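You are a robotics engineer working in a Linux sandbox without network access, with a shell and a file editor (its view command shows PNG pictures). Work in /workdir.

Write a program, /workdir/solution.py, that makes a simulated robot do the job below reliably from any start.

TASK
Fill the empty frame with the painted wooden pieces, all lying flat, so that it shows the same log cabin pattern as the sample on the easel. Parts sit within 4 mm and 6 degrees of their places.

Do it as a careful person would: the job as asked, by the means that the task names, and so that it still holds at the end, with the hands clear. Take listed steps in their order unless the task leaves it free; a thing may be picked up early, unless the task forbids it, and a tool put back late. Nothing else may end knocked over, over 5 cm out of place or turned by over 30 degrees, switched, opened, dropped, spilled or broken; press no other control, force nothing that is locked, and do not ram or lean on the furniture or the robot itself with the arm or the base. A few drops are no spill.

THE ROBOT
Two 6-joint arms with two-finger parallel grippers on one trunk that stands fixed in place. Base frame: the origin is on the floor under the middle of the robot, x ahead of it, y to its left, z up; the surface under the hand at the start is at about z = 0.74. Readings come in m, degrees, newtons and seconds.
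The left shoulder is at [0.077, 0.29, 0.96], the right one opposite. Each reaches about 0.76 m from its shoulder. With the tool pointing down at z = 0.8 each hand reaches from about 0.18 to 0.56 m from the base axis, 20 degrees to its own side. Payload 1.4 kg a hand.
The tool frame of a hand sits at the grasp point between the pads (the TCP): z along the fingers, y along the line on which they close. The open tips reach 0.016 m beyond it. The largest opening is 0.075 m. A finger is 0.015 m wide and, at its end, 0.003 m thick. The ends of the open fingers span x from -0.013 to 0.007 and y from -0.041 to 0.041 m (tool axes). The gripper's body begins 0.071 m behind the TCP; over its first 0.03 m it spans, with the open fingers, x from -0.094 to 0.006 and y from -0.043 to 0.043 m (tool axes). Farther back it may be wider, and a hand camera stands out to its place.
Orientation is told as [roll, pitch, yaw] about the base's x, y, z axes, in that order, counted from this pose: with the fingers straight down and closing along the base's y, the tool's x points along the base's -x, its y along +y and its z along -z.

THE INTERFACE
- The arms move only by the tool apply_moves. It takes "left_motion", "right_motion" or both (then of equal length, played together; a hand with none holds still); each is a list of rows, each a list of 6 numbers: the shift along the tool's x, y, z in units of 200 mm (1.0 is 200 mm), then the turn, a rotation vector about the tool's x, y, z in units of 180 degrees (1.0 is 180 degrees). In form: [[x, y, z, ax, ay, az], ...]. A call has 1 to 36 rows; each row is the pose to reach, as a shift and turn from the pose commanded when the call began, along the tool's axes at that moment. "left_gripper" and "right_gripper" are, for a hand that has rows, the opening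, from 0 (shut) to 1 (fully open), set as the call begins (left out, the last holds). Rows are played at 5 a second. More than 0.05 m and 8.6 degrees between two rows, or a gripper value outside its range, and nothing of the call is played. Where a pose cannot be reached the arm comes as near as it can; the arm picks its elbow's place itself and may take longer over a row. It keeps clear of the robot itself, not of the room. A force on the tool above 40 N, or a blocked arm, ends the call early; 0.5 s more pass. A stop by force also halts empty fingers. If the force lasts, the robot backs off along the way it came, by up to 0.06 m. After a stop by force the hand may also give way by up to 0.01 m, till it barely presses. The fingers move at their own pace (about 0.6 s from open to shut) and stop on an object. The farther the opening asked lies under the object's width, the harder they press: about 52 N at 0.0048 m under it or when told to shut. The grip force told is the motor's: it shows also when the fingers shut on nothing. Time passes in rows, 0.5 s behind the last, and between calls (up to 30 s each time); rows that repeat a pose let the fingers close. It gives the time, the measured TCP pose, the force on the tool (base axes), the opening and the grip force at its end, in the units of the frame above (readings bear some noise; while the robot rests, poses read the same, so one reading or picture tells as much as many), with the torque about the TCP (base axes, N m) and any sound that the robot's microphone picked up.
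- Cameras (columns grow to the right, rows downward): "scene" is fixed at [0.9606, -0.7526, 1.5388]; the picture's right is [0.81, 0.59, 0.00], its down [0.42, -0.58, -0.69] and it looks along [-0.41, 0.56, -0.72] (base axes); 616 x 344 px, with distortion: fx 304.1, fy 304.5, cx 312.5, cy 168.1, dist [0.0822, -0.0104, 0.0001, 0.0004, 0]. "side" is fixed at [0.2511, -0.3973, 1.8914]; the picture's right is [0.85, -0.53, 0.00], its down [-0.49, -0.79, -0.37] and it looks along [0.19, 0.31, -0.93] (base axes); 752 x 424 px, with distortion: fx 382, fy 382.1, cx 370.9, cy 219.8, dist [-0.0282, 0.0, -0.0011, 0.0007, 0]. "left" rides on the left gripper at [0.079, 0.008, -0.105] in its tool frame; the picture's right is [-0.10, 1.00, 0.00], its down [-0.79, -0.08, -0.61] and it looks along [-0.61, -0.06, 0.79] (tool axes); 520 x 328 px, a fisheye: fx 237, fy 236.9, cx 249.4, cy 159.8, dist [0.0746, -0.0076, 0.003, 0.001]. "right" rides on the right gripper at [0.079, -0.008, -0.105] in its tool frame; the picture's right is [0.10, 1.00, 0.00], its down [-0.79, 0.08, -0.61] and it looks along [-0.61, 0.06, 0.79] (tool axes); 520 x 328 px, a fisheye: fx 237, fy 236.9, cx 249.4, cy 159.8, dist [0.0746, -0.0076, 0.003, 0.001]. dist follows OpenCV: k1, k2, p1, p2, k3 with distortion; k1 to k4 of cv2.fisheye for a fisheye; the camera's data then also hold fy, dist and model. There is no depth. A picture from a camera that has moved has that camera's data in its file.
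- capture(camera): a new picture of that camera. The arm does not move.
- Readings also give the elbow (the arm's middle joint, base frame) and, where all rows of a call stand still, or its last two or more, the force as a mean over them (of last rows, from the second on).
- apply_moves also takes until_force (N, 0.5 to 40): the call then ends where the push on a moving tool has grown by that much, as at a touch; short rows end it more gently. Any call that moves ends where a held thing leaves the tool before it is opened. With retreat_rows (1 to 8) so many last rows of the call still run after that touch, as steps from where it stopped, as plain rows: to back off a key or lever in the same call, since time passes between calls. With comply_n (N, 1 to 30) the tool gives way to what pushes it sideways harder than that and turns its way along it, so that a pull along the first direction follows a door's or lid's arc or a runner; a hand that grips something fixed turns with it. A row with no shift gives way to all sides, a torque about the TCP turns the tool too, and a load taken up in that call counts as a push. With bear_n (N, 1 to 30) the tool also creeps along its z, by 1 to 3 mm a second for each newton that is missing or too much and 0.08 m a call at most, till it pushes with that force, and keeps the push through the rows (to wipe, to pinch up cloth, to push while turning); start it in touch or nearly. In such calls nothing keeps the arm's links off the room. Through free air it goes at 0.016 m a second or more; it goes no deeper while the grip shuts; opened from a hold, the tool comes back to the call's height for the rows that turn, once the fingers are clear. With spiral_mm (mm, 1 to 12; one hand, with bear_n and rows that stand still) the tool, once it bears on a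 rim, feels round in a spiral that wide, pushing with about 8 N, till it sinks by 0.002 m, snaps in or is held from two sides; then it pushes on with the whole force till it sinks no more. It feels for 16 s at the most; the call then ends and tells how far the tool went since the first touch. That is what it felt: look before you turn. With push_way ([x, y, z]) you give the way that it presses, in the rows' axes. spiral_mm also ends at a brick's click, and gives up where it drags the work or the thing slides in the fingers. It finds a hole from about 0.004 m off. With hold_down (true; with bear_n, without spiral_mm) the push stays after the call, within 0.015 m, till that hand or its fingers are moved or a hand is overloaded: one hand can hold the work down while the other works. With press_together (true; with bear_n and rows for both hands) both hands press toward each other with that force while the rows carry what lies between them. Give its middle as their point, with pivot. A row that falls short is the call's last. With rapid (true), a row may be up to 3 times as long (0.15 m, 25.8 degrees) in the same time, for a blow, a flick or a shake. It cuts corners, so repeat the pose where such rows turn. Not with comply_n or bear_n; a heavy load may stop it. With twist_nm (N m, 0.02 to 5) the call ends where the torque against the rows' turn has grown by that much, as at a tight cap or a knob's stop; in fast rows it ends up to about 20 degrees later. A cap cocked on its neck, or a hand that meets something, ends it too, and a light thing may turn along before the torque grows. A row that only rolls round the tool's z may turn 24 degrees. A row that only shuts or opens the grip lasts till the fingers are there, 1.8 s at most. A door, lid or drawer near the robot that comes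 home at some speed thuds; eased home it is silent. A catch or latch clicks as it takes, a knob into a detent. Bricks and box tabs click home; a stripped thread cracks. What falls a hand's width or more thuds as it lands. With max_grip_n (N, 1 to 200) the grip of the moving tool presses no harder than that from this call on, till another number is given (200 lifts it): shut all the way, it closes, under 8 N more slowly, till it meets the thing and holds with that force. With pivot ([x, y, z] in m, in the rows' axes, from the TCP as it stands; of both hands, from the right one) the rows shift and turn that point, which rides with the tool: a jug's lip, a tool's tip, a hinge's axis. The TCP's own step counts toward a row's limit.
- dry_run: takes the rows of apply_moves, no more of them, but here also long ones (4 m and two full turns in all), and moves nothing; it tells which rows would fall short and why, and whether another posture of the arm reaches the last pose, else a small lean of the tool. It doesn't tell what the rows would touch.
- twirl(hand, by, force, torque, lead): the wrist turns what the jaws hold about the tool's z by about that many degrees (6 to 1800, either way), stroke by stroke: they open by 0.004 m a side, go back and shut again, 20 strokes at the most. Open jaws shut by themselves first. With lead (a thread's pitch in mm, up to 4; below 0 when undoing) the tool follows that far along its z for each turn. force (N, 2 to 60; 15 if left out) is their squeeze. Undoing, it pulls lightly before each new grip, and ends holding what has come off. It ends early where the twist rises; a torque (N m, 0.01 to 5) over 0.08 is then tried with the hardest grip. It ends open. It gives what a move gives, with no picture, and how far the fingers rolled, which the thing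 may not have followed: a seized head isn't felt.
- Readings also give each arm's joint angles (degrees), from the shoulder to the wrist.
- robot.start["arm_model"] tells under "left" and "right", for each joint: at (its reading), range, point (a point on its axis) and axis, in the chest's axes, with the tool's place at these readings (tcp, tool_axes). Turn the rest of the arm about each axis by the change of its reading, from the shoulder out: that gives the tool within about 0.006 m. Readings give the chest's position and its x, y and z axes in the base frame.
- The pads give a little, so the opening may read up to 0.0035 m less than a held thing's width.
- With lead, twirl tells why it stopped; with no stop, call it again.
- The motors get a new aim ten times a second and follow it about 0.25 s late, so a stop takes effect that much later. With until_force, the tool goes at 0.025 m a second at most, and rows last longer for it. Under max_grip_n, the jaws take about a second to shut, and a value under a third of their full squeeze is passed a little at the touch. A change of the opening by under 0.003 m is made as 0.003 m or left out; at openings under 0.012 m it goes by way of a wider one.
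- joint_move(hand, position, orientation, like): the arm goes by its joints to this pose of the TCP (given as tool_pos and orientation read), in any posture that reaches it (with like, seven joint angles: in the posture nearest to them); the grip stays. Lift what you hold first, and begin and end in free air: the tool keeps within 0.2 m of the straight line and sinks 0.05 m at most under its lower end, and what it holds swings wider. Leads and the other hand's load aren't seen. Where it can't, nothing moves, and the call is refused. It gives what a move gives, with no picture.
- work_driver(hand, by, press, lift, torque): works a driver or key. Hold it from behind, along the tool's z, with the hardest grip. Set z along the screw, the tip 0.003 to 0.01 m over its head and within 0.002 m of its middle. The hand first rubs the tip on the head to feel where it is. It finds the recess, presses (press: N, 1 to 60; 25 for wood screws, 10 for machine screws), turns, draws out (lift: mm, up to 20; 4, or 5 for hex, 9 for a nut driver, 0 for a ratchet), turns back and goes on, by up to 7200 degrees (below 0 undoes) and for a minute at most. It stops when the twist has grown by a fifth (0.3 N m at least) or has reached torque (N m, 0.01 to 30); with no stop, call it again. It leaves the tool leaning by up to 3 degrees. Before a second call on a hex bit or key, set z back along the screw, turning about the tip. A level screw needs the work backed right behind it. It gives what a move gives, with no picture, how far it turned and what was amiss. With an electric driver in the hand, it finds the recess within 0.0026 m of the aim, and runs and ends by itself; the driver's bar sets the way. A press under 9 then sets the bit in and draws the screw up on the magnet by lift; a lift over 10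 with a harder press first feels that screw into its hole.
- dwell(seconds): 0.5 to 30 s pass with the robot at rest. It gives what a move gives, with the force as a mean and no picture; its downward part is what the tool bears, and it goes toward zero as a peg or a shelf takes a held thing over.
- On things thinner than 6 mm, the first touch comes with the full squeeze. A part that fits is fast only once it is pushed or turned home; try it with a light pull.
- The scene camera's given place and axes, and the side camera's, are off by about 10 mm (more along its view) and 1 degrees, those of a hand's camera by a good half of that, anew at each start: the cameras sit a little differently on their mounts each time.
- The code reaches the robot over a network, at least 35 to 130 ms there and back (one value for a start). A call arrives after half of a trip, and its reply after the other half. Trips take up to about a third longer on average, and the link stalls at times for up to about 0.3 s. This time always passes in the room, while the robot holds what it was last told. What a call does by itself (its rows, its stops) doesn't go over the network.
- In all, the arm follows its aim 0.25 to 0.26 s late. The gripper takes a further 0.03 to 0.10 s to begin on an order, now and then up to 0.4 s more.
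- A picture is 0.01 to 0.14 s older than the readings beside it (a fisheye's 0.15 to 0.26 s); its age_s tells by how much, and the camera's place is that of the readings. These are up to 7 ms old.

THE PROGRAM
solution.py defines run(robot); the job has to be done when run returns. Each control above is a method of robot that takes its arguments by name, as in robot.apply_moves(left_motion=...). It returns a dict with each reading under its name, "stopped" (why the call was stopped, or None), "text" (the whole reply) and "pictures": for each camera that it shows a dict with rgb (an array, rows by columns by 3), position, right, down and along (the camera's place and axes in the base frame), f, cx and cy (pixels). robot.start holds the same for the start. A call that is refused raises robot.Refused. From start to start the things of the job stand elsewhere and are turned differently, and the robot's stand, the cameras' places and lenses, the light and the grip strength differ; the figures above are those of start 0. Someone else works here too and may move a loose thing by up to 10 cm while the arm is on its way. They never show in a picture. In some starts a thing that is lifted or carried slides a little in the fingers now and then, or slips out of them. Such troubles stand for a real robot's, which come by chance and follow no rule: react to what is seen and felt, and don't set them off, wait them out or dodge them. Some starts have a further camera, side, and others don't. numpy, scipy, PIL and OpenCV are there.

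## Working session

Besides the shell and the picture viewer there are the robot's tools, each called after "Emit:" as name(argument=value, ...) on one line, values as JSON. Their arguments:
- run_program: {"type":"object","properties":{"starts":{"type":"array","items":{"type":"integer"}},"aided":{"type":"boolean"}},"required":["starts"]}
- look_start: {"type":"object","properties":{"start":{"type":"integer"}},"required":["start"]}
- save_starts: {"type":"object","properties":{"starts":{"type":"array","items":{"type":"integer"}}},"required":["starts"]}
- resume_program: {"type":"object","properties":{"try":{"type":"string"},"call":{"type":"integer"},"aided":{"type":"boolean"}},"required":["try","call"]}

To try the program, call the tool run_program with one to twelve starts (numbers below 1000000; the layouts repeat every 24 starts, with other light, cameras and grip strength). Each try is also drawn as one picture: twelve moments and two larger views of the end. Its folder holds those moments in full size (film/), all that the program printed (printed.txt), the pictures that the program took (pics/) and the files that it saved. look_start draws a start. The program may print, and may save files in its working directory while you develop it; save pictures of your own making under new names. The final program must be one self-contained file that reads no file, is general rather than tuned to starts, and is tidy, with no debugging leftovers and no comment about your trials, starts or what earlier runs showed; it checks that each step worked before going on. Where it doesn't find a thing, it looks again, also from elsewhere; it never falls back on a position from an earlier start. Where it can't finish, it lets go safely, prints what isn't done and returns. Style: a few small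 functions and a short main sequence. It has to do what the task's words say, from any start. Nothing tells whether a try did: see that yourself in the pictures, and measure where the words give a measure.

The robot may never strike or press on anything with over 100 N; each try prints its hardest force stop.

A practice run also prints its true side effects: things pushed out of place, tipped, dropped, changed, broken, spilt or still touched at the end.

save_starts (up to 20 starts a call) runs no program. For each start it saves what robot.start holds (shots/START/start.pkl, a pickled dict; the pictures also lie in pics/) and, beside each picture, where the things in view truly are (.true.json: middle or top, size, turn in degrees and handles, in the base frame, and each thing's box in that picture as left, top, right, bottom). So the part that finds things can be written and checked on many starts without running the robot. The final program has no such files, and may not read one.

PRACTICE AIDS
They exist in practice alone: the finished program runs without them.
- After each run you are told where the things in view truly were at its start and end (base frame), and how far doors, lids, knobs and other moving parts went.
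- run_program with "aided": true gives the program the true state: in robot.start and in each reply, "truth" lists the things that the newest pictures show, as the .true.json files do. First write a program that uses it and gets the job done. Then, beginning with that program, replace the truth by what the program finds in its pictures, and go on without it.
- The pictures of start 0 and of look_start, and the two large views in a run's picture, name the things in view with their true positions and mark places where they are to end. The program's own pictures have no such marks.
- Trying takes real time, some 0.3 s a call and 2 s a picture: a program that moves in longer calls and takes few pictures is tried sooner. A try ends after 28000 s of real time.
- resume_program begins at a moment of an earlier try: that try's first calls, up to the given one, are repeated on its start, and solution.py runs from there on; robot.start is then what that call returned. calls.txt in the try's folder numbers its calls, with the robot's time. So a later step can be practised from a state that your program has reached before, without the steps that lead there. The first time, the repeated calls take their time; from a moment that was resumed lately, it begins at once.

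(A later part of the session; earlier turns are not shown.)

```bash
cd /workdir && cat src/d_arm.py src/e_world.py
```

```text
# ---------------------------------------------------------------- the arms

# What may be wrong with an arm's readings: lasting and passing joint offsets,
# shift and turn of its base, shift and turn of its camera.
ARM_DOUBT = np.r_[[3 * DEG] * 6, [0.1 * DEG] * 6, [8 * MM] * 3, [1 * DEG] * 3, [5 * MM] * 3, [0.7 * DEG] * 3]
WIDEST = 75 * MM


def camera_of(picture):
    axes = np.array([picture[key] for key in ("right", "down", "along")]).T
    return Rotation.from_matrix(axes).as_matrix(), np.array(picture["position"])


class Arm:
    """Moves one arm to true poses, allowing for its reading errors and joint friction."""

    def __init__(self, robot, side, error):
        self.robot, self.side, self.error = robot, side, error
        self.mirror = 1 if side == "right" else -1
        self.base = np.array([0.06, -0.3 * self.mirror, 0.96])
        self.friction = np.array([0.3, 0.9, 0.52, 0.26, 0.46, 0.48]) * DEG
        self.sag = np.array([0.0, 0.1, 0.05, 0.0, 0.0, 0.0]) * DEG
        self.balance = np.ones(3, np.float32)
        self.read(robot.start)
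        self.aim, self.q_seen, self.parked = self.q, self.q, True
        (R, p), (axes, place) = forward(self.q), camera_of(robot.start["pictures"][side])
        self.given_mount = R.T @ axes, R.T @ (place - self.base - p)

    def joints_in(self, picture):
        """The joint readings at the moment of a picture."""
        axes, place = camera_of(picture)
        R = axes @ self.given_mount[0].T
        return inverse(R, place - R @ self.given_mount[1] - self.base)

    def read(self, reply):
        R = euler(np.array(reply[self.side + "_orientation"]) * DEG) @ DOWN
        self.q = inverse(R, reply[self.side + "_tool_pos"] - self.base)
        self.opening = reply[self.side + "_gripper_width"]

    def tool(self, q=None, error=None):
        """True pose of the tool at these joint readings."""
        q, error = self.q if q is None else q, self.error if error is None else error
        R, p = forward(q + error[..., :6] + error[..., 6:12])
        base_turn = euler(error[..., 15:18])
        return base_turn @ R, self.base + error[..., 12:15] + apply(base_turn, p)

    def mount(self, error=None):
        error = self.error if error is None else error
        return euler(error[..., 21:24]) @ self.given_mount[0], self.given_mount[1] + error[..., 18:21]

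    def camera(self, q, error=None):
        (R, p), (turn, shift) = self.tool(q, error), self.mount(error)
        return R @ turn, p + apply(R, shift)

    def joints(self, R, p):
        """Joint readings at which the tool truly has this pose."""
        base_turn = euler(self.error[15:18])
        q = inverse(base_turn.T @ R, (p - self.base - self.error[12:15]) @ base_turn, np.cos(17 * DEG))
        return q - self.error[:6] - self.error[6:12]

    def leeway(self, R, p):
        """How far the joints are from their limits at these poses, and from bringing the hand too near the stand."""
        q = self.joints(R, p)
        palm = carried(shifted(forward(q), self.base - STAND[0]), PALM[0] + SIGNS * PALM[1])
        q[..., 2] += min(self.error[2] + self.error[8], 0)
        return np.minimum(np.minimum(q - JOINT_LOW, JOINT_HIGH - q).min(-1), (box_distance(palm, STAND[1]).min(-1) - 0.027) / 0.1)

    def station(self, bearing, radius, height, tilt, lean, turn):
        """Joint angles for a pose given from the arm's base, mirrored for the left arm."""
        bearing, lean, turn = np.array([bearing, lean, turn]) * self.mirror * DEG
        R = rot(2, bearing) @ rot(1, -tilt * DEG) @ rot(0, lean) @ rot(2, turn) @ DOWN
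        return inverse(R, rot(2, bearing) @ [radius, 0, height - self.base[2]])

    def jump(self, q):
        """Go by the joints through free air; this also fixes the commanded pose."""
        R, p = forward(q)
        try:
            self.read(self.robot.joint_move(hand=self.side, position=(p + self.base).tolist(),
                                            orientation=(angles_of(R @ DOWN) / DEG).tolist()))
            self.aim = q
        except self.robot.Refused:
            print("The", self.side, "arm found no way to a pose and stays where it is.")

    def play(self, aims, opening=None):
        """Command these joint angles in turn; tells whether the arm got through."""
        path = [self.aim]
        for aim in aims:
            R, p = forward(np.linspace(path[-1], aim, 11))
            turns = Rotation.from_matrix(R[:-1].transpose(0, 2, 1) @ R[1:]).magnitude()
            steps = 10 * max(norm(np.diff(p, axis=0)).max() / 0.046, turns.max() / (7.8 * DEG))
            path.extend(np.linspace(path[-1], aim, int(steps) + 2)[1:])
        grip = {} if opening is None else {self.side + "_gripper": float(np.clip(opening / WIDEST, 0, 1))}
        for first in range(1, len(path), 36):
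            part = np.array(path[first:first + 36])
            turn, shift = chain(invert(forward(self.aim)), forward(part))
            rows = np.c_[shift / 0.2, Rotation.from_matrix(turn).as_rotvec() / np.pi]
            reply = self.robot.apply_moves(**{self.side + "_motion": rows.tolist()}, **grip)
            self.read(reply)
            self.aim = self.q if reply["stopped"] else part[-1]
            if reply["stopped"] or abs(self.q - self.aim).max() > 6 * DEG:
                self.jump(np.clip(self.joints(*shifted(self.tool(), 0.015 * Z)), JOINT_LOW, JOINT_HIGH))
                return False
        return True

    def glide(self, pose, opening=None, speed=0.08, free=False):
        """Move straight to a true pose, leading each joint by its friction, which is learnt from moves in free air."""
        R, p = self.tool()
        turn = Rotation.from_matrix(R.T @ pose[0]).as_rotvec()
        count = 3 + int(5 * max(norm(pose[1] - p) / speed, norm(turn) / (20 * DEG)))
        share = np.sin(np.linspace(0, np.pi / 2, count + 1))[:, None]
        q = self.joints(R @ Rotation.from_rotvec(share * turn).as_matrix(), p + share * (pose[1] - p))
        way = np.tanh(np.diff(q, axis=0) / np.diff(share, axis=0) / (0.1 * DEG))
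        aims = q[1:] + self.friction * way - self.sag
        done = self.play([*aims, aims[-1]], opening)
        if done and free:
            miss = np.clip(self.q - q[-1], -0.4 * DEG, 0.4 * DEG) * (abs(q[-1] - q[0]) > 0.5 * DEG)
            self.friction -= 0.08 * miss * way[-1]
            self.sag += 0.08 * miss
        return done

    def reach(self, pose, opening=None):
        """Glide to a pose, again if it is missed by much; tells whether the tool got there."""
        for attempt, within in enumerate(np.array([2.8, 3.3, 5]) * MM):
            if not self.glide(pose, opening, free=attempt == 0):
                break
            if norm(pose[1] - self.tool()[1]) < within:
                return True
        return False

    def rise(self, height, opening=None):
        return self.glide(shifted(self.tool(), height * Z), opening)

    def grip(self, opening):
        self.play([self.q - self.sag] * 3, opening)


# ---------------------------------------------------------------- tracking

# How far a body may be from its estimate: x, y, z, roll, pitch and yaw.
LYING = np.array([4 * MM, 4 * MM, 0.1 * MM, 0.1 * DEG, 0.1 * DEG, 4 * DEG])
LOOSE = np.array([3 * MM, 3 * MM, 4 * MM, 8 * DEG, 4 * DEG, 3 * DEG])
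HELD = np.array([3 * MM, 0.3 * MM, 1.5 * MM, 0.5 * DEG, 2 * DEG, 0.3 * DEG])
SWELL = 0.1


def best_of(score, mean, spread, rng, count=120, rounds=4):
    """Maximise a score by drawing ever closer round the best guesses."""
    for _ in range(rounds):
        guesses = mean + spread * rng.normal(size=(count, len(mean)))
        guesses[0] = mean
        scores = score(guesses)
        best = guesses[np.argsort(-scores, kind="stable")[:8]]
        mean, spread = best[0], 0.3 * spread + 0.7 * best.std(0)
    return mean, scores.max()


class World:
    """Kalman filter over the arms' errors and the poses of the frame and the pieces."""

    def __init__(self, robot):
        self.robot, self.rng = robot, np.random.default_rng(0)
        self.frame, self.pieces = make_frame(), make_pieces()
        self.bodies = [self.frame] + self.pieces
        self.state = np.zeros(48 + 6 * len(self.bodies))
        self.cov = np.diag(np.r_[ARM_DOUBT, ARM_DOUBT, np.tile(LYING, len(self.bodies))] ** 2)
        self.arms = [Arm(robot, side, self.state[n:n + 24]) for side, n in (("right", 0), ("left", 24))]
        for n, arm in enumerate(self.arms):
            arm.index = 24 * n + np.arange(24)
        for n, body in enumerate(self.bodies):
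            body.number, body.index = n, 48 + 6 * n + np.arange(6)
        self.edges = np.concatenate([body.edges for body in self.bodies])
        self.owner = np.concatenate([[body.number] * len(body.edges) for body in self.bodies])
        self.easel, self.sample, self.table, self.eye = [], None, None, Z

    def origin(self, parent, state=None):
        """The axes that a body's pose is told in."""
        state = self.state if state is None else state
        if parent is None:
            return np.eye(3), np.zeros(3)
        if parent is self.frame:
            return self.pose(parent, state)
        R, p = parent.tool(error=state[..., parent.index])
        return R @ DOWN, p

    def local(self, body, state=None):
        state = self.state if state is None else state
        return euler(state[..., body.index[3:]]), state[..., body.index[:3]]

    def pose(self, body, state=None):
        return chain(self.origin(body.parent, state), self.local(body, state))

    def put(self, body, pose, doubt, parent=None):
        """Start tracking a body afresh from this pose."""
        R, p = chain(invert(self.origin(parent)), pose)
        body.parent, body.known, body.play = parent, True, doubt
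        self.state[body.index] = np.r_[p, angles_of(R)]
        self.cov[body.index] = self.cov[:, body.index] = 0
        self.stir(body, doubt)

    def stir(self, body, doubt):
        self.cov[body.index, body.index] += doubt**2

    def lose(self, piece):
        """Forget where a piece is, but for a hint where to look."""
        self.put(piece, self.pose(piece), LOOSE)
        piece.known = False

    def flatten(self, piece):
        """Take a piece that is nearly flat on the table, or on the frame's floor, to be quite flat."""
        off = self.state[piece.index[2:5]] - [(FLOOR if piece.parent else TABLE) + STRIP / 2, 0, 0]
        if off[0] + abs(off[1:]) @ piece.half[1::-1] < 4 * MM:
            jacobian = np.eye(len(self.state))[piece.index[2:5]]
            self.cov = self.correct(self.state.copy(), self.cov, jacobian, -off, LYING[2:5] ** -2)
            piece.play = LYING
        return piece.play is LYING

    def seated(self):
        return [piece for piece in self.pieces if piece.parent is self.frame]

    def boxes(self, without=()):
        """Axes, centre and half size of every box that the known things consist of."""
        loose = [(R, p + R @ centre, half) for body in self.bodies if body.known and body not in without
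                 for R, p in [self.pose(body)] for centre, half in body.boxes]
        return [(np.eye(3), *STAND)] + self.easel + loose

    def clearance(self, points, margins=0.0, boxes=None):
        """For each set of points, its least distance from the boxes."""
        least = np.full(points.shape[:-2], 1.0)
        middle = points.mean(-2)
        span = norm(points - middle[..., None, :]).max(-1)
        for R, centre, half in boxes:
            near = norm(middle - centre) < span + norm(half) + 0.04
            gaps = box_distance((points[near] - centre) @ R, half) - margins
            least[near] = np.minimum(least[near], gaps.min(-1))
        return least

    def covered(self, points, eye):
        """Which points lie behind something, seen from the eye."""
        R, centre, half = map(np.array, zip(*self.boxes()))
        start = unapply(R, eye - centre)
        way = np.einsum("bji,mj->mbi", R, points - eye) + 1e-12
        near, far = (-np.sign(way) * half - start) / way, (np.sign(way) * half - start) / way
        return ((near.max(-1) < np.minimum(far.min(-1), 1 - 1 * MM / norm(way))) & (far.min(-1) > 0)).any(1)

    def match(self, view, body, poses, labels):
        """How well each pose explains the paint in the picture."""
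        eye_R, eye = view.arm.camera(view.q)
        R, p = chain(self.origin(body.parent), (euler(poses[:, 3:]), poses[:, :3]))
        local_eye = unapply(R, eye - p)
        point, _, outward, normal, extra = body.edges[body.edges[:, 3, 2] > 0].transpose(1, 0, 2)
        side_shown = local_eye @ outward.T > (point * outward).sum(1)
        outside = point + 3 * MM * outward - 2 * body.half * normal * side_shown[..., None]
        inside, paint = point - 3 * MM * outward, np.full(len(point), body.paint)
        share = extra[:, 0] / extra[:, 0].sum()
        counts = share * ((point * outward).sum(1) > 0)
        if body is self.frame:
            for piece in self.seated():
                marks = chain(self.local(piece), (np.eye(3), (np.linspace(-0.8, 0.8, 6)[:, None] * X + Z) * piece.half))[1]
                inside, paint, share = np.r_[inside, marks], np.r_[paint, [piece.paint] * 6], np.r_[share, [0.02] * 6]
        within, beyond = (view.at(view.pixels((points - local_eye[:, None]) @ (R.transpose(0, 2, 1) @ eye_R)), labels)
                          for points in (inside, outside))
        shown = (within != HIDDEN) @ share
        return 2 * (within == paint) @ share - shown - (beyond == body.paint) @ counts

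    def labels_without(self, view, pieces):
        """The picture's labels with the sample and these pieces painted out."""
        labels = view.labels.copy()
        for R, p, half in self.easel[:1] + [(*self.pose(piece), piece.half) for piece in pieces]:
            view.hide(labels, p + SIGNS * half @ R.T)
        return labels

    def guess(self, view, body, mean, spread):
        """The pose near this one that best explains the paint."""
        labels = self.labels_without(view, [piece for piece in self.pieces if piece is not body and piece.known
                                            and (piece.paint == body.paint or piece.parent is view.arm)])
        return best_of(lambda poses: self.match(view, body, poses, labels)
                       - 0.02 * norm((poses - mean) / spread), mean, spread, self.rng)

    def edge_pixels(self, view, states, rows, points):
        eye_R, eye = view.arm.camera(view.q, states[:, view.arm.index])
        pixels = np.zeros((len(states), len(rows), 2))
        for number in np.unique(self.owner[rows]):
            R, p = self.pose(self.bodies[number], states)
            mine = self.owner[rows] == number
            pixels[:, mine] = view.pixels((points[mine] @ R.transpose(0, 2, 1) + (p - eye)[:, None]) @ eye_R)
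        return pixels

    def edges_in_sight(self, view, bodies):
        """Edge samples of these bodies that the camera sees, and whether it sees the face beyond them, too."""
        rows, creased, eye = [np.zeros(0, int)], [np.zeros(0, bool)], view.arm.camera(view.q)[1]
        for body in bodies:
            R, p = self.pose(body)
            point, _, outward, normal, extra = body.edges.transpose(1, 0, 2)
            rim, inner, below = (p + (point - step) @ R.T for step in (0, outward * extra[:, 1:2], 0.6 * normal * extra[:, 2:]))
            good = (((eye - rim) * (normal @ R.T)).sum(1) > 0) & (view.at(view.project(rim)) != HIDDEN)
            good &= view.at(view.project(inner)) != HIDDEN
            good[good] = ~self.covered(inner[good], eye) & ~self.covered(rim[good], eye)
            rows.append(np.flatnonzero(self.owner == body.number)[good])
            creased.append(~self.covered(below[good], eye))
        return np.concatenate(rows), np.concatenate(creased)

    def correct(self, prior, cov, jacobian, residual, weight):
        """One Gauss-Newton step of the filter; gives the covariance that results."""
        weighted = jacobian.T * weight
        cov = np.linalg.solve(np.eye(len(prior)) + cov @ (weighted @ jacobian), cov)
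        self.state[:] = prior + cov @ (weighted @ (residual + jacobian @ (self.state - prior)))
        return (cov + cov.T) / 2

    def align(self, view, bodies, prior, cov, reaches):
        """Fit the state to the edges in the picture; gives its covariance and notes how well each body fits."""
        (rows, creased), result = self.edges_in_sight(view, bodies), cov
        point, tangent, outward, facing, extra = self.edges[rows].transpose(1, 0, 2)
        moves = np.zeros((37, len(prior)))
        moves[1 + np.arange(30), np.r_[view.arm.index, self.frame.index]] = 1e-6
        moves[31:, self.pieces[0].index[0]:] = 1e-6 * np.tile(np.eye(6), len(self.pieces))
        clear = agree = np.zeros(len(rows), bool)
        for reach in reaches if len(rows) else ():
            pixels = self.edge_pixels(view, self.state + moves, rows, point)
            inner, below, ahead = (self.edge_pixels(view, self.state[None], rows, point - step)[0]
                                   for step in (outward * extra[:, 1:2], facing * extra[:, 2:], -1e-4 * tangent))
            normal = (ahead - pixels[0])[:, ::-1] * [1, -1]
            normal /= norm(normal)[:, None]
            room = ((pixels[0] - inner) * normal).sum(1)
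            normal *= np.where(room < 0, -1, 1)[:, None]
            found, strength = view.find_edges(pixels[0], inner, normal, reach)
            slopes = ((pixels[1:] - pixels[0]) * normal).sum(2).T / 1e-6
            jacobian = np.zeros((len(rows), len(prior)))
            jacobian[np.arange(len(rows))[:, None], 48 + 6 * self.owner[rows, None] + np.arange(6)] = slopes[:, 30:]
            jacobian[:, np.r_[view.arm.index, self.frame.index]] = slopes[:, :30]
            offset, start = ((found - pixels[0]) * normal).sum(1) + SWELL, self.state.copy()
            # Where only a sliver of the next face shows, the edge found may be that face's far one.
            sliver = ((below - pixels[0]) * normal).sum(1) * creased
            offset -= sliver * ((0 < sliver) & (sliver < 7) & (offset > sliver / 2))
            clear, residual = abs(room) > 1.8, offset
            for _ in range(2):
                weight = 3 * clear * extra[:, 0] * np.clip(strength / 20 - 0.1, 0, 1) / (1 + (residual / (0.3 * reach)) ** 2)
                result = self.correct(prior, cov, jacobian, residual, weight)
                residual = offset - jacobian @ (self.state - start)
            agree = np.clip(strength / 8 - 0.3, 0, 1) * (abs(residual) < 1)
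        for body in bodies:
            share = extra[:, 0] * clear * (self.owner[rows] == body.number)
            body.shown, body.fit = share.sum(), share @ agree / (share.sum() + 1)
        return result

    def align_alone(self, view, bodies, reaches=(7, 5, 3, 2)):
        """Fit each of these bodies by itself, leaving all else as it is."""
        doubt = np.zeros(len(self.state))
        for body in bodies:
            doubt[body.index] = body.play**2
        self.align(view, bodies, self.state.copy(), np.diag(doubt), reaches)

    def recover(self, view, body, mean):
        """Try a pose found by the paint, and the frame a wall's width off; keep what the edges bear out best."""
        pose = self.state[body.index]
        guess, score = self.guess(view, body, mean, 2 * body.play)
        trials, best = [guess] * int(score > 0.3), (body.fit + 0.08, body.fit, body.shown, pose)
        if body is self.frame and body.shown > 18:
            trials += [pose + np.r_[turn @ X, 0, 0, 0] * (FRAME_OUT - FRAME_IN) for turn in euler(pose[3:]) @ body.flips]
        for trial in trials:
            self.state[body.index] = trial
            self.align_alone(view, [body], (4, 3, 2))
            if body.fit > best[0]:
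                best = body.fit, body.fit, body.shown, self.state[body.index]
        _, body.fit, body.shown, self.state[body.index] = best
        self.stir(body, abs(best[3] - pose))

    def in_range(self, view, body):
        way = view.arm.camera(view.q)[1] - self.pose(body)[1]
        return body.known and norm(way) < 0.5 and way[2] > 0.35 * norm(way)

    def absorb(self, view):
        """Bring the filter up to date with one picture."""
        arm = view.arm
        passing, keep = arm.index[6:12], np.exp(-abs(view.q - arm.q_seen) / (15 * DEG))
        self.state[passing] *= keep
        self.cov[passing] *= keep[:, None]
        self.cov[:, passing] *= keep
        self.cov[passing, passing] += (1 - keep**2) * ARM_DOUBT[6:12] ** 2
        arm.q_seen, prior, self.eye = view.q, self.state.copy(), arm.camera(view.q)[1]
        view.label()
        for body in self.bodies:
            body.shown = body.fit = 0.0
        for group in ([self.frame], self.pieces):
            group = [body for body in group if self.in_range(view, body)]
            self.align_alone(view, group)
            for body in group:
                if body.shown > 4 and body.fit < (0.8 if body is self.frame else 0.65):
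                    self.recover(view, body, prior[body.index])
        for body in self.bodies:
            body.seen = body.shown > 4 and body.fit > 0.45
            if not body.seen:
                self.state[body.index] = prior[body.index]
        seen = [body for body in self.bodies if body.seen]
        alone, fits = self.state.copy(), [body.fit for body in seen]
        cov = self.align(view, seen, prior, self.cov, (3, 3, 2))
        moved = [body for body, fit in zip(seen, fits) if body.fit < 0.7 * fit and fit > 0.65]
        if moved:
            for body in moved:
                self.stir(body, abs(alone - prior)[body.index] + 0.3 * body.play)
            self.state[:] = alone
            cov = self.align(view, seen, prior, self.cov, (3, 3, 2))
        self.cov = cov
```

```bash
cd /workdir && cat src/f_survey.py src/g_plan.py
```

```text
# ---------------------------------------------------------------- the first survey

# Bearing, radius, height, tilt, lean and turn of the tool.
STATIONS = [(-55, 0.25, 0.96, -10, 0, 0), (-35, 0.4, 0.92, 0, 15, -40), (15, 0.35, 1.0, 10, 0, -100),
            (25, 0.4, 0.96, 10, 0, -75), (0, 0.35, 0.96, 20, -20, -20), (-10, 0.25, 0.94, -10, 0, 0),
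            (45, 0.33, 0.93, 0, 0, 0), (20, 0.35, 0.96, 20, 20, 20), (-5, 0.3, 1.0, 10, -15, 40),
            (-5, 0.4, 1.0, 30, 0, 75), (-35, 0.35, 1.0, 10, 0, 100)]
PARKED = (-60, 0.28, 0.98, 0, 0, 0)
TABLE_TINT = np.array([1.0, 0.72, 0.46])
CELL = 3 * MM
CELLS = grid(np.arange(-0.1, 1.0, CELL), np.arange(-1.0, 0.9, CELL))
MAP_SHAPE = len(np.arange(-0.1, 1.0, CELL)), -1


def balance_colours(arm, views):
    """Scale the camera's channels so that the table gets its usual tint."""
    pixels = np.concatenate([view.rgb[:200:4, 100:420:4].reshape(-1, 3) for view in views]).astype(float)
    warmth = pixels[:, 0] - pixels[:, 2]
    arm.balance = np.float32(TABLE_TINT / np.median(pixels[warmth > 0.6 * np.percentile(warmth, 97)], axis=0))


def calibrate_fingers(world, arm, views):
    found, prior = fingertip_pixels(views), world.state.copy()
    for _ in range(3):
        R, p = arm.mount(arm.error + np.r_[np.zeros((1, 24)), 1e-6 * np.eye(24)])
        pixels = views[0].pixels((fingertips(views[0].opening) - p[:, None]) @ R).reshape(25, 4)
        jacobian = np.zeros((4, len(prior)))
        jacobian[:, arm.index] = (pixels[1:] - pixels[0]).T / 1e-6
        cov = world.correct(prior, world.cov, jacobian, found.ravel() - pixels[0], np.ones(4))
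    world.cov = cov


def calibrate_roughly(world, views):
    """Adjust the arms until patches of the same paint coincide between the pictures."""
    blobs = [[(paint, pixels) for paint in range(DARK) if paint != WHITE for pixels in view.patches(paint)] for view in views]
    centres = [np.array([pixels.mean(0) for _, pixels in found]).reshape(-1, 2) for found in blobs]
    source, colour = np.array([(n, colour) for n, found in enumerate(blobs) for colour, _ in found]).T
    first, second = np.nonzero((colour[:, None] == colour) & (source[:, None] < source))
    prior = world.state.copy()
    for scale in np.geomspace(0.06, 0.005, 16):
        errors = world.state[:48] + np.r_[np.zeros((1, 48)), 1e-6 * np.eye(48)]
        spots = np.concatenate([view.on_plane(pixels, TABLE + 0.6 * STRIP, errors[:, view.arm.index])
                                for view, pixels in zip(views, centres)], axis=1)[..., :2]
        near = norm(spots[0] - np.array([views[n].arm.base[:2] for n in source])) < 0.85
        gaps = spots[:, first] - spots[:, second]
        weight = near[first] * near[second] / (1 + (norm(gaps[0]) / scale) ** 2) ** 2 / scale**2
        jacobian = np.zeros((2 * len(first), len(prior)))
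        jacobian[:, :48] = (gaps[1:] - gaps[0]).reshape(48, -1).T / 1e-6
        world.correct(prior, world.cov, jacobian, -gaps[0].ravel(), np.repeat(weight, 2))


def paint_map(views, height):
    """For each cell of a level plane, the share of the pictures that show each label there."""
    votes = np.zeros((len(CELLS), HIDDEN + 1), np.float32)
    points = np.c_[CELLS, np.full(len(CELLS), height)]
    for view in views:
        way = view.arm.camera(view.q)[1] - points
        weight = (way[:, 2] / norm(way)) ** 2 / norm(way)
        cells = np.flatnonzero(weight > 0.2)
        votes[cells, view.at(view.project(points[cells]))] += weight[cells]
    return (votes[:, :HIDDEN] / (votes[:, :HIDDEN].sum(1, keepdims=True) + 0.2)).reshape(*MAP_SHAPE, HIDDEN)


def find_table(shares):
    """Distance of each cell from the table's edge."""
    bare = cv2.morphologyEx(np.uint8(shares[..., OTHER] > 0.6), cv2.MORPH_OPEN, np.ones((7, 7)))
    _, patches, stats, _ = cv2.connectedComponentsWithStats(bare)
    hull = cv2.convexHull(cv2.findNonZero(np.uint8(patches == 1 + stats[1:, 4].argmax())))
    return CELL * cv2.distanceTransform(cv2.fillConvexPoly(0 * bare, hull, 1), cv2.DIST_L2, 3)


def find_sample(world, views):
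    """Pose of the sample on its easel, from the rings of paint round its red square."""
    marks = [(piece.slot[0] + slot_half(piece) * step * np.eye(2)[piece.slot[1]], piece.paint)
             for piece in world.pieces for step in (-0.7, 0, 0.7)]
    points, colours = np.array([[*xy, 0] for xy, _ in marks]), np.array([colour for _, colour in marks])

    def score(poses):
        R = rot(2, poses[:, 3]) @ rot(1, -poses[:, 4])
        spots = poses[:, None, :3] + points @ R.transpose(0, 2, 1)
        return np.mean([view.at(view.project(spots)) == colours for view in views], axis=(0, 2))

    guesses = []
    for view in views:
        count, _, stats, centres = cv2.connectedComponentsWithStats(np.uint8(view.labels == 0))
        for spot in view.on_plane(centres[1:][stats[1:, 4] > 40], TABLE + 0.108):
            guesses += [[*spot, yaw, 59 * DEG] for yaw in np.arange(-80, 81, 20) * DEG]
    if not guesses:
        return None
    guesses = np.array(guesses)
    pose, fit = best_of(score, guesses[score(guesses).argmax()], np.array([0.01, 0.01, 0.01, 0.15, 0.05]), world.rng, 80, 7)
    return pose if fit > 0.05 else None


def find_frame(world, shares, facing):
    """The frame is a dark square with table all round it."""
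    dark, cells = shares[..., DARK] - shares[..., OTHER], np.arange(-45, 46) * CELL
    best = -np.inf
    for yaw in facing + np.arange(-45, 45, 3) * DEG:
        extent = abs(grid(cells, cells) @ rot(2, yaw)[:2, :2]).max(1).reshape(91, 91)
        inside, ring = extent < FRAME_OUT, abs(extent - FRAME_OUT - 0.01) < 0.01
        response = cv2.filter2D(dark, -1, np.float32(inside / inside.sum() - ring / ring.sum())) * (world.table > 0.05)
        if response.max() > best:
            best, pose = response.max(), (rot(2, yaw), np.r_[CELLS[response.argmax()], TABLE + FRAME_HEIGHT / 2])
    if best > 1:
        world.put(world.frame, pose, LYING)
    return best > 1


def rectangle(points):
    """Centre, yaw, length and width of the least rectangle round some points of the table."""
    centre, size, angle = cv2.minAreaRect(np.float32(points[:, :2] / MM))
    return np.r_[np.array(centre) * MM, (angle + 90 * (size[1] > size[0])) * DEG, max(size) * MM, min(size) * MM]


def find_pieces(world, shares):
    """Share out the patches of each paint among the pieces by their sizes."""
    for paint in {piece.paint for piece in world.pieces}:
        count, patches = cv2.connectedComponents(np.uint8((shares[..., paint] > 0.5) & (world.table > 0)))
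        found = np.array([rectangle(CELLS[patches.ravel() == n]) for n in range(1, count)]).reshape(-1, 5)
        pieces = [piece for piece in world.pieces if piece.paint == paint]
        misfit = np.array([norm((found[:, 3:] - 2 * piece.half[:2]) * [1, 0.7]) for piece in pieces])
        for row, column in zip(*linear_sum_assignment(np.minimum(misfit, 22 * MM) ** 2)):
            if misfit[row, column] < 22 * MM:
                world.put(pieces[row], (rot(2, found[column, 2]), np.r_[found[column, :2], TABLE + STRIP / 2]), LYING)


def easel_boxes(sample):
    """The leaning board, and the ledge that it stands on."""
    level, foot = rot(2, sample[3]), np.r_[sample[:2], TABLE]
    board = level @ rot(1, -sample[4])
    return [(board, sample[:3] + board @ [0.015, 0, -0.015], np.array([0.135, 0.112, 0.022])),
            (level, foot + level @ [0.01, 0, 0], np.array([0.085, 0.112, 0.025]))]


def table_margin(world, points):
    """How far points are inside the table's edge."""
    cells = np.clip((points[..., :2] - CELLS[0]) / CELL, 0, np.array(world.table.shape) - 1).astype(int)
    return world.table[cells[..., 0], cells[..., 1]]


def fit_to_patch(world, view, piece, pixels):
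    """Lay a piece over a patch of its paint, flat on the table or propped up; gives how well that fits, and the pose."""
    trials = []
    for lift, play in ((0, LYING), (6 * MM, LOOSE), (13 * MM, LOOSE), (22 * MM, LOOSE)):
        x, y, yaw, length, _ = rectangle(view.on_plane(pixels, TABLE + STRIP + lift))
        if -14 * MM < length - 2 * piece.half[0] < 30 * MM and not any(trial[0] > 1.65 for trial in trials):
            world.put(piece, (rot(2, yaw), np.array([x, y, TABLE + STRIP / 2 + lift])), play)
            world.state[piece.index], score = world.guess(view, piece, world.state[piece.index], 1.5 * play)
            world.align_alone(view, [piece], (5, 3, 2))
            trials.append(((piece.fit + max(score, 0)) * (piece.shown > 7) + 0.12 * (lift == 0), world.pose(piece), play))
    piece.known = False
    return max(trials, key=lambda trial: trial[0], default=(0, None, None))


def discover(world, view, piece):
    """Look for a piece among the patches of its paint, telling it from others of that paint."""
    rivals = [other for other in world.pieces if other.paint == piece.paint and other.parent is None]
    before = {other: (world.pose(other), other.known, other.play) for other in rivals}
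    labels = world.labels_without(view, [other for other in world.seated() if other.paint == piece.paint])
    state, cov, found = world.state.copy(), world.cov.copy(), {}
    for other in rivals:
        other.known = False
    for pixels in view.patches(piece.paint, labels):
        spot = view.on_plane(pixels.mean(0)[None], TABLE + STRIP)
        if (table_margin(world, spot) > 0 and norm(spot - view.arm.camera(view.q)[1]) < 0.5
                and world.clearance(spot[None] + 0.03 * Z, boxes=world.easel) > 0):
            *trial, winner = max(((*fit_to_patch(world, view, other, pixels), other) for other in rivals), key=lambda t: t[0])
            elsewhere = before[winner][1] and winner is not piece and norm(before[winner][0][1] - spot) > 0.03
            if trial[0] > found.get(winner, [1.45 if elsewhere else 1.05])[0]:
                found[winner] = trial
    world.state[:], world.cov = state, cov
    for other in rivals:
        pose, other.known, other.play = before[other]
        if other in found and not (other.known and norm(pose[1] - found[other][1][1]) < 6 * MM):
            world.put(other, *found[other][1:])
        other.seen = other in found
    for other, (_, pose, _) in found.items():
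        if piece not in found and piece.known and norm(before[piece][0][1] - pose[1]) < 0.02:
            world.put(piece, before[other][0], LYING)
            piece.known = before[other][1]
    return piece.seen


def make_map(world, views):
    """Calibrate both arms on the survey's pictures and find the things; tells whether sample and frame were found."""
    for arm in world.arms:
        own = [view for view in views if view.arm is arm]
        balance_colours(arm, own)
        calibrate_fingers(world, arm, own)
        for view in own:
            view.label()
    calibrate_roughly(world, views)
    world.table = find_table(paint_map(views, TABLE))
    world.sample = find_sample(world, views)
    if world.sample is None:
        return False
    world.easel = easel_boxes(world.sample)
    for view in views:
        view.labels = world.labels_without(view, [])
    shares = paint_map(views, TABLE + 0.9 * STRIP)
    if not find_frame(world, shares, world.sample[3]):
        return False
    find_pieces(world, shares)
    cov = world.cov.copy()
    for _ in range(2):
        world.cov = cov.copy()
        for view in views:
            world.absorb(view)
    for piece in world.pieces:
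        for view in views:
            if not piece.known:
                discover(world, view, piece)
    return True


# ---------------------------------------------------------------- planning

ORDER = [16, 13, 12, 9, 8, 5, 4, 1, 0, 2, 3, 6, 7, 10, 11, 14, 15]
SLACK = FRAME_IN - 5 * STRIP
DEPTH, STANDOFF = 9 * MM, 5 * MM
SHORTS = np.arange(0, 140, 10) * MM


def outline(piece):
    return grid(np.linspace(-1, 1, 13), [-1, 1], [-1]) * piece.half


def room(world, poses, opening, without=(), held=None):
    """How far the hand, and what it holds, stays from the table and the things at each pose."""
    points = np.r_[body_points(), finger_points(opening)]
    if held is not None:
        points = np.r_[points, carried(world.local(held), outline(held)) @ DOWN]
    spots, margins = carried(poses, points), 4 * MM * (np.arange(len(points)) < len(body_points()))
    above = (spots[..., 2] - margins).min(-1) - TABLE
    return np.minimum(world.clearance(spots, margins, world.boxes([*without, held])), above)


def room_above(world, pose, opening, without=()):
    """The least room on the way down to a pose."""
    return room(world, shifted(pose, np.array([[0], [0.025], [0.05], [0.08]]) * Z), opening, without).min()


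def spread(world, pose):
    """The widest opening that the fingers have room for at a pose."""
    return next((opening for opening in (WIDEST, 0.05) if room(world, pose, opening) > 8 * MM), 0.028)


def strain(arm, poses):
    """Cost of working at these poses: it grows near the joints' limits and is infinite beyond."""
    leeway = np.minimum(arm.leeway(*poses), arm.leeway(*shifted(poses, 0.015 * Z)))
    return np.where(leeway > 0, np.maximum(1 - leeway / (20 * DEG), 0) ** 2, np.inf)


def lowest(R, opening):
    """Height of the fingertips' lowest corner over the TCP."""
    return (R[..., 2, :] @ finger_sections(0.0)[:, 0].reshape(-1, 3).T).min(-1) - abs(R[..., 2, 1]) * opening / 2


def grip_cost(piece, grip):
    """A grip should be upright and central, with the piece's end in the camera's sight."""
    R, p = grip
    tips, back = p + 0.012 * R[..., 2], -R[..., 0] * [1, 1, 0]
    unseen = (tips * back).sum(-1) / norm(back) + piece.half[0] > 0.074
    return (norm(tips[..., :2]) / 0.08) ** 2 + (R[..., 2, 0] / np.sin(27 * DEG)) ** 2 + 0.5 * unseen


def grasps(piece, deep=False):
    """Ways to pinch a piece, by its upper half or deep and leaning: the tool's poses in its axes, the openings and the costs."""
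    length, width = piece.half[:2]
    if deep:
        choices = np.linspace(-1, 1, 7) * (length - 7 * MM), np.arange(-20, 51, 10) * DEG, np.array([-22, -12, 0, 12, 22]) * DEG
    else:
        choices = np.arange(9 * MM - length, length - 8 * MM, 9 * MM), np.arange(-20, 31, 10) * DEG, [0]
    along, tilt, roll = grid(*choices).T
    R, opening = rot(0, roll) @ rot(1, -tilt) @ DOWN, (2 * width + 10 * MM) / np.cos(roll)
    tips = 3 * MM - STRIP / 2 if deep else STRIP / 2 - DEPTH
    p = np.c_[along - 0.012 * R[:, 0, 2], -0.016 * R[:, 1, 2], tips - lowest(R, opening)]
    cost = grip_cost(piece, (R, p)) + abs(roll) / (5 * DEG)
    return (R, p), opening, np.where(opening * abs(np.sin(roll)) < 11.5 * MM, cost, np.inf)


def slot_pose(piece):
    """A piece's place in the frame's axes, packed tight into the far left corner."""
    return rot(2, piece.slot[1] * np.pi / 2), np.r_[piece.slot[0] + SLACK, FLOOR + STRIP / 2]


def placings(world, arm, piece, grips):
    """For each grip the cost of the best way to lay the piece, its flip and how far short of its place."""
    R, p = slot_pose(piece)
    shorts = SHORTS[(SHORTS == 0) | (p[0] - slot_half(piece)[0] - SHORTS > 0.02 - FRAME_IN)]
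    flip, short = grid(range(len(piece.flips)), shorts).T
    spots = R @ piece.flips[flip.astype(int)], p + 0.014 * Z - short[:, None] * X
    poses = chain(world.pose(world.frame), spots, (grips[0][:, None], grips[1][:, None]))
    cost = strain(arm, poses) + 3 * (short > 0) + short / 0.03
    fine = np.isfinite(cost)
    cost[fine] += np.where(world.clearance(carried(pick_of(poses, fine), body_points()), boxes=world.easel) < 6 * MM, np.inf, 0)
    best = cost.argmin(1)
    return cost.min(1), piece.flips[flip[best].astype(int)], short[best]


def laying_costs(world, piece):
    """For each arm and grasp the cost of laying the piece; infinite where it is much worse than need be."""
    grips, _, cost = grasps(piece)
    costs = np.array([cost + placings(world, arm, piece, grips)[0] for arm in world.arms])
    return np.where(costs < costs.min() + 1.8, costs, np.inf)


def plan_pick(world, piece):
    """The best arm, grip and opening: straight for the frame if possible, else for a first move."""
    pose, onward = world.pose(piece), laying_costs(world, piece)
    for deep in (False, True):
        grips, opening, cost = grasps(piece, deep)
        options = []
        for arm, laying in zip(world.arms, onward):
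            for flip in piece.flips:
                turned = chain((flip, np.zeros(3)), grips)
                total = strain(arm, chain(pose, turned)) + (cost if deep else np.minimum(laying, cost / 4 + onward.min() + 2))
                options += [(total[n], arm, pick_of(turned, n), opening[n]) for n in np.flatnonzero(np.isfinite(total))]
        least, best = np.inf, None
        for total, arm, grip, width in sorted(options, key=lambda option: option[0]):
            if total < least:
                gap = room_above(world, chain(pose, grip), width, [piece])
                total += max(0.006 - gap, 0) / 0.003
                if gap > 1 * MM and total < least:
                    least, best = total, (arm, grip, width)
        if best:
            return best
    return None


def plan_rest(world, arm, piece, grip):
    """A free spot to put the piece down on, from where it can be taken to the frame."""
    x, y, yaw = grid(np.arange(0.24, 0.62, 0.03), np.arange(-0.6, 0.61, 0.03), np.arange(0, 360, 30) * DEG).T
    spots = rot(2, yaw), np.c_[x, y, np.full(len(x), TABLE + STRIP / 2)]
    cost = strain(arm, chain(spots, grip)) + norm(spots[1][:, :2] - [0.36, 0])
    cost[table_margin(world, spots[1]) < piece.half[0] + 0.03] = np.inf
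    spots, cost = pick_of(spots, np.isfinite(cost)), cost[np.isfinite(cost)]
    axis = spots[1][:, None] + np.linspace(-1, 1, 9)[:, None] * piece.half[0] * spots[0][:, None, :, 0]
    gap = world.clearance(axis, piece.half[1], world.boxes([piece]))
    cost += np.where(gap > 0.012, np.maximum(0.035 - gap, 0) / 0.01, np.inf)
    spots, cost = pick_of(spots, np.isfinite(cost)), cost[np.isfinite(cost)]
    grips, onward = grasps(piece)[0], np.full(len(cost), 20.0)
    for other, laying in zip(world.arms, laying_costs(world, piece)):
        for n in np.argsort(laying)[:8]:
            for flip in piece.flips:
                onward = np.minimum(onward, laying[n] + strain(other, chain(spots, (flip, np.zeros(3)), pick_of(grips, n))))
    for n in np.argsort(cost + onward)[:50]:
        if room_above(world, shifted(chain(pick_of(spots, n), grip), 8 * MM * Z), 0.045, [piece]) > 4 * MM:
            return pick_of(spots, n)
    return None


def leaning(arm, spot, lean, yaw):
    """Tool axes that are turned by the yaw, then leant to reach out toward the spot."""
    bearing = np.arctan2(*(spot - arm.base)[1::-1])
    return rot(2, bearing) @ rot(1, -lean) @ rot(2, yaw - bearing) @ DOWN


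def plan_push(world, piece, spot, way, distance):
    """An arm, a pose of its shut fingers (in the piece's axes) just short of a spot on the piece's side, and their stroke."""
    points, bottom = finger_points(0.0), world.pose(piece)[1][2] - STRIP / 2
    lean, turn, height = grid(np.array([0, 12, 24, 34, 44, 52, 60]) * DEG, np.arange(0, 360, 45) * DEG, np.array([5, 9, 13.5]) * MM).T
    options = []
    for arm in world.arms:
        R = leaning(arm, spot, lean, np.arctan2(way[1], way[0]) + turn)
        fingers = points @ R.transpose(0, 2, 1)
        rise = height - lowest(R, 0.0)
        ahead = np.where(fingers[..., 2] + rise[:, None] < STRIP + 1 * MM, fingers @ way, -1)
        front = ahead > ahead.max(1, keepdims=True) - 1 * MM
        p = spot - (fingers * front[..., None]).sum(1) / front.sum(1, keepdims=True)
        p[:, 2] = bottom + rise
        start, end = (R, p - STANDOFF * way), (R, p + distance * way)
        cost = strain(arm, start) + strain(arm, end) + lean / (40 * DEG) + height / 0.02 + 0.6 * abs(np.sin(2 * turn))
        for n in np.flatnonzero(np.isfinite(cost)):
            gap = min(room_above(world, pick_of(start, n), 0.0), room_above(world, pick_of(end, n), 0.0, [piece]))
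            if gap > 1.5 * MM:
                options.append((cost[n] + max(0.004 - gap, 0) / 0.002, arm, pick_of(start, n)))
    if not options:
        return None
    _, arm, start = min(options, key=lambda option: option[0])
    return arm, chain(invert(world.pose(piece)), start), (STANDOFF + distance) * way


def shoves(piece):
    """Pushes on a piece's sides, in its axes: spot, way, distance and the pose that friction lets the piece end in."""
    length, width = piece.half[:2]
    sides = [(along * (length - 7 * MM) * X + side * width * Y, -side * Y) for along, side in grid(np.linspace(-1, 1, 5), [-1, 1])]
    sides += [(side * length * X, -side * X) for side in (-1, 1)]
    spot, way = np.array([(spot, rot(2, skew) @ way) for spot, way in sides for skew in (-0.4, 0, 0.4)]).transpose(1, 0, 2)
    turn, stages = np.zeros(len(spot)), []
    for distance in np.arange(1, 7) * 0.01:
        lever = apply(rot(2, turn), spot)
        turn = turn + 0.01 * np.cross(lever, way)[:, 2] / (norm(lever) ** 2 + (0.8 * length) ** 2)
        stages.append((spot, way, np.full(len(spot), distance), turn))
    spot, way, distance, turn = (np.concatenate(column) for column in zip(*stages[1::2]))
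    return spot, way, distance, (rot(2, turn), spot + distance[:, None] * way - apply(rot(2, turn), spot))


def plan_shove(world, piece):
    """A push that brings a piece that cannot be pinched nearer, or into the open, and its outcome."""
    pose, (spot, way, distance, outcome) = world.pose(piece), shoves(piece)
    ends, (grips, _, grip_costs) = chain(pose, outcome), grasps(piece, deep=True)
    pinch = [(strain(arm, chain(pick_of(ends, np.s_[:, None]), (flip, np.zeros(3)), grips)) + grip_costs).min(1)
             for arm in world.arms for flip in piece.flips]
    away = np.min([norm((ends[1] - arm.base)[:, :2]) for arm in world.arms], axis=0)
    rims = carried(ends, outline(piece) + 4 * MM * Z)
    fixed = world.boxes([other for other in world.pieces if other.parent is None])
    cost = np.minimum(np.min(pinch, axis=0), 10) / 2 + np.maximum(away - 0.5, 0) / 0.015 + 10 * (outcome[0][:, 0, 0] < 0.8)
    cost += np.maximum(0.015 - world.clearance(rims, boxes=world.boxes([piece])), 0) / 0.004
    cost += 20 * (world.clearance(rims, boxes=fixed) < 0) + 20 * (table_margin(world, rims).min(1) < 0.01)
    for n in np.argsort(cost)[:60]:
        plan = plan_push(world, piece, carried(pose, spot)[n], pose[0] @ way[n], distance[n])
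        if plan:
            return *plan, pick_of(outcome, n)
    return None


def gaps_of(world, piece):
    """How far each end of a piece is from its place, and the piece's axes, both in the frame's axes."""
    (R, p), (turn, place) = chain(invert(world.pose(world.frame)), world.pose(piece)), slot_pose(piece)
    R = max((R @ flip for flip in piece.flips), key=lambda R: R[:, 0] @ turn[:, 0])
    return place - p + np.outer([-1, 1], (turn - R)[:, 0]) * piece.half[0], R


def plan_nudge(world, piece, extra):
    """A push that brings a piece in the frame toward its place, or down from what it rests on, and its outcome."""
    gaps, R = gaps_of(world, piece)
    along, across = piece.slot[1], 1 - piece.slot[1]
    downhill = R[:2, 2] * slot_half(piece)
    needs = np.maximum(gaps[:, :2], 0) if piece.play is LYING else gaps[:, :2] + downhill * (abs(downhill) > 1.5 * MM)
    lengthwise, sign = needs[:, along].mean(), np.sign(max(needs[:, across], key=abs))
    sideways = np.maximum(sign * needs[:, across], 0)
    if sideways.max() > min(abs(lengthwise), 3 * MM + 0.1 * abs(lengthwise)):
        share = 0.6 * np.clip(np.diff(sideways)[0] / (0.25 * sideways.sum() + 2 * MM), -1, 1)
        axis, need = across, np.interp(share, [-1, 1], sideways)
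        offset = share * piece.half[0] * R[:, 0] - sign * piece.half[1] * R[:, 1] * np.sign(R[across, 1])
    else:
        axis, need, sign = along, abs(lengthwise), 1 if lengthwise >= 0 else -1
        offset = -sign * piece.half[0] * R[:, 0]
    turn, pose = world.pose(world.frame)[0], world.pose(piece)
    way, distance = sign * turn[:, axis], min(need + extra, 0.04)
    plan = plan_push(world, piece, pose[1] + turn @ offset, way, distance)
    return plan and (*plan, (np.eye(3), min(need, distance) * way @ pose[0]))


def plan_view(world, spot, distance):
    """An arm and a pose from which its camera looks steeply at a spot, and otherwise than the last time."""
    yaw, tilt, extra = grid(np.arange(0, 360, 20) * DEG, np.arange(-45, 31, 15) * DEG, [0, 0.06, 0.14]).T
    R = rot(2, yaw) @ rot(1, -tilt) @ DOWN
    sight, last = R @ [-0.4, 0, 0.917], (spot - world.eye) / norm(spot - world.eye)
    options = []
    for arm in world.arms:
        poses = R, spot - (distance + extra)[:, None] * sight - R @ arm.given_mount[1]
        cost = strain(arm, poses) + 4 * (1 + sight[:, 2]) + extra / 0.1 + 4 * np.maximum(0.55 - norm(sight - last), 0)
        cost += 0.3 * abs(arm.joints(*poses) - arm.q).max(1) + 5 * (room(world, poses, WIDEST) < 0.02)
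        options.append((cost.min(), arm, pick_of(poses, cost.argmin())))
    cost, *best = min(options, key=lambda option: option[0])
    return best if np.isfinite(cost) else None
```

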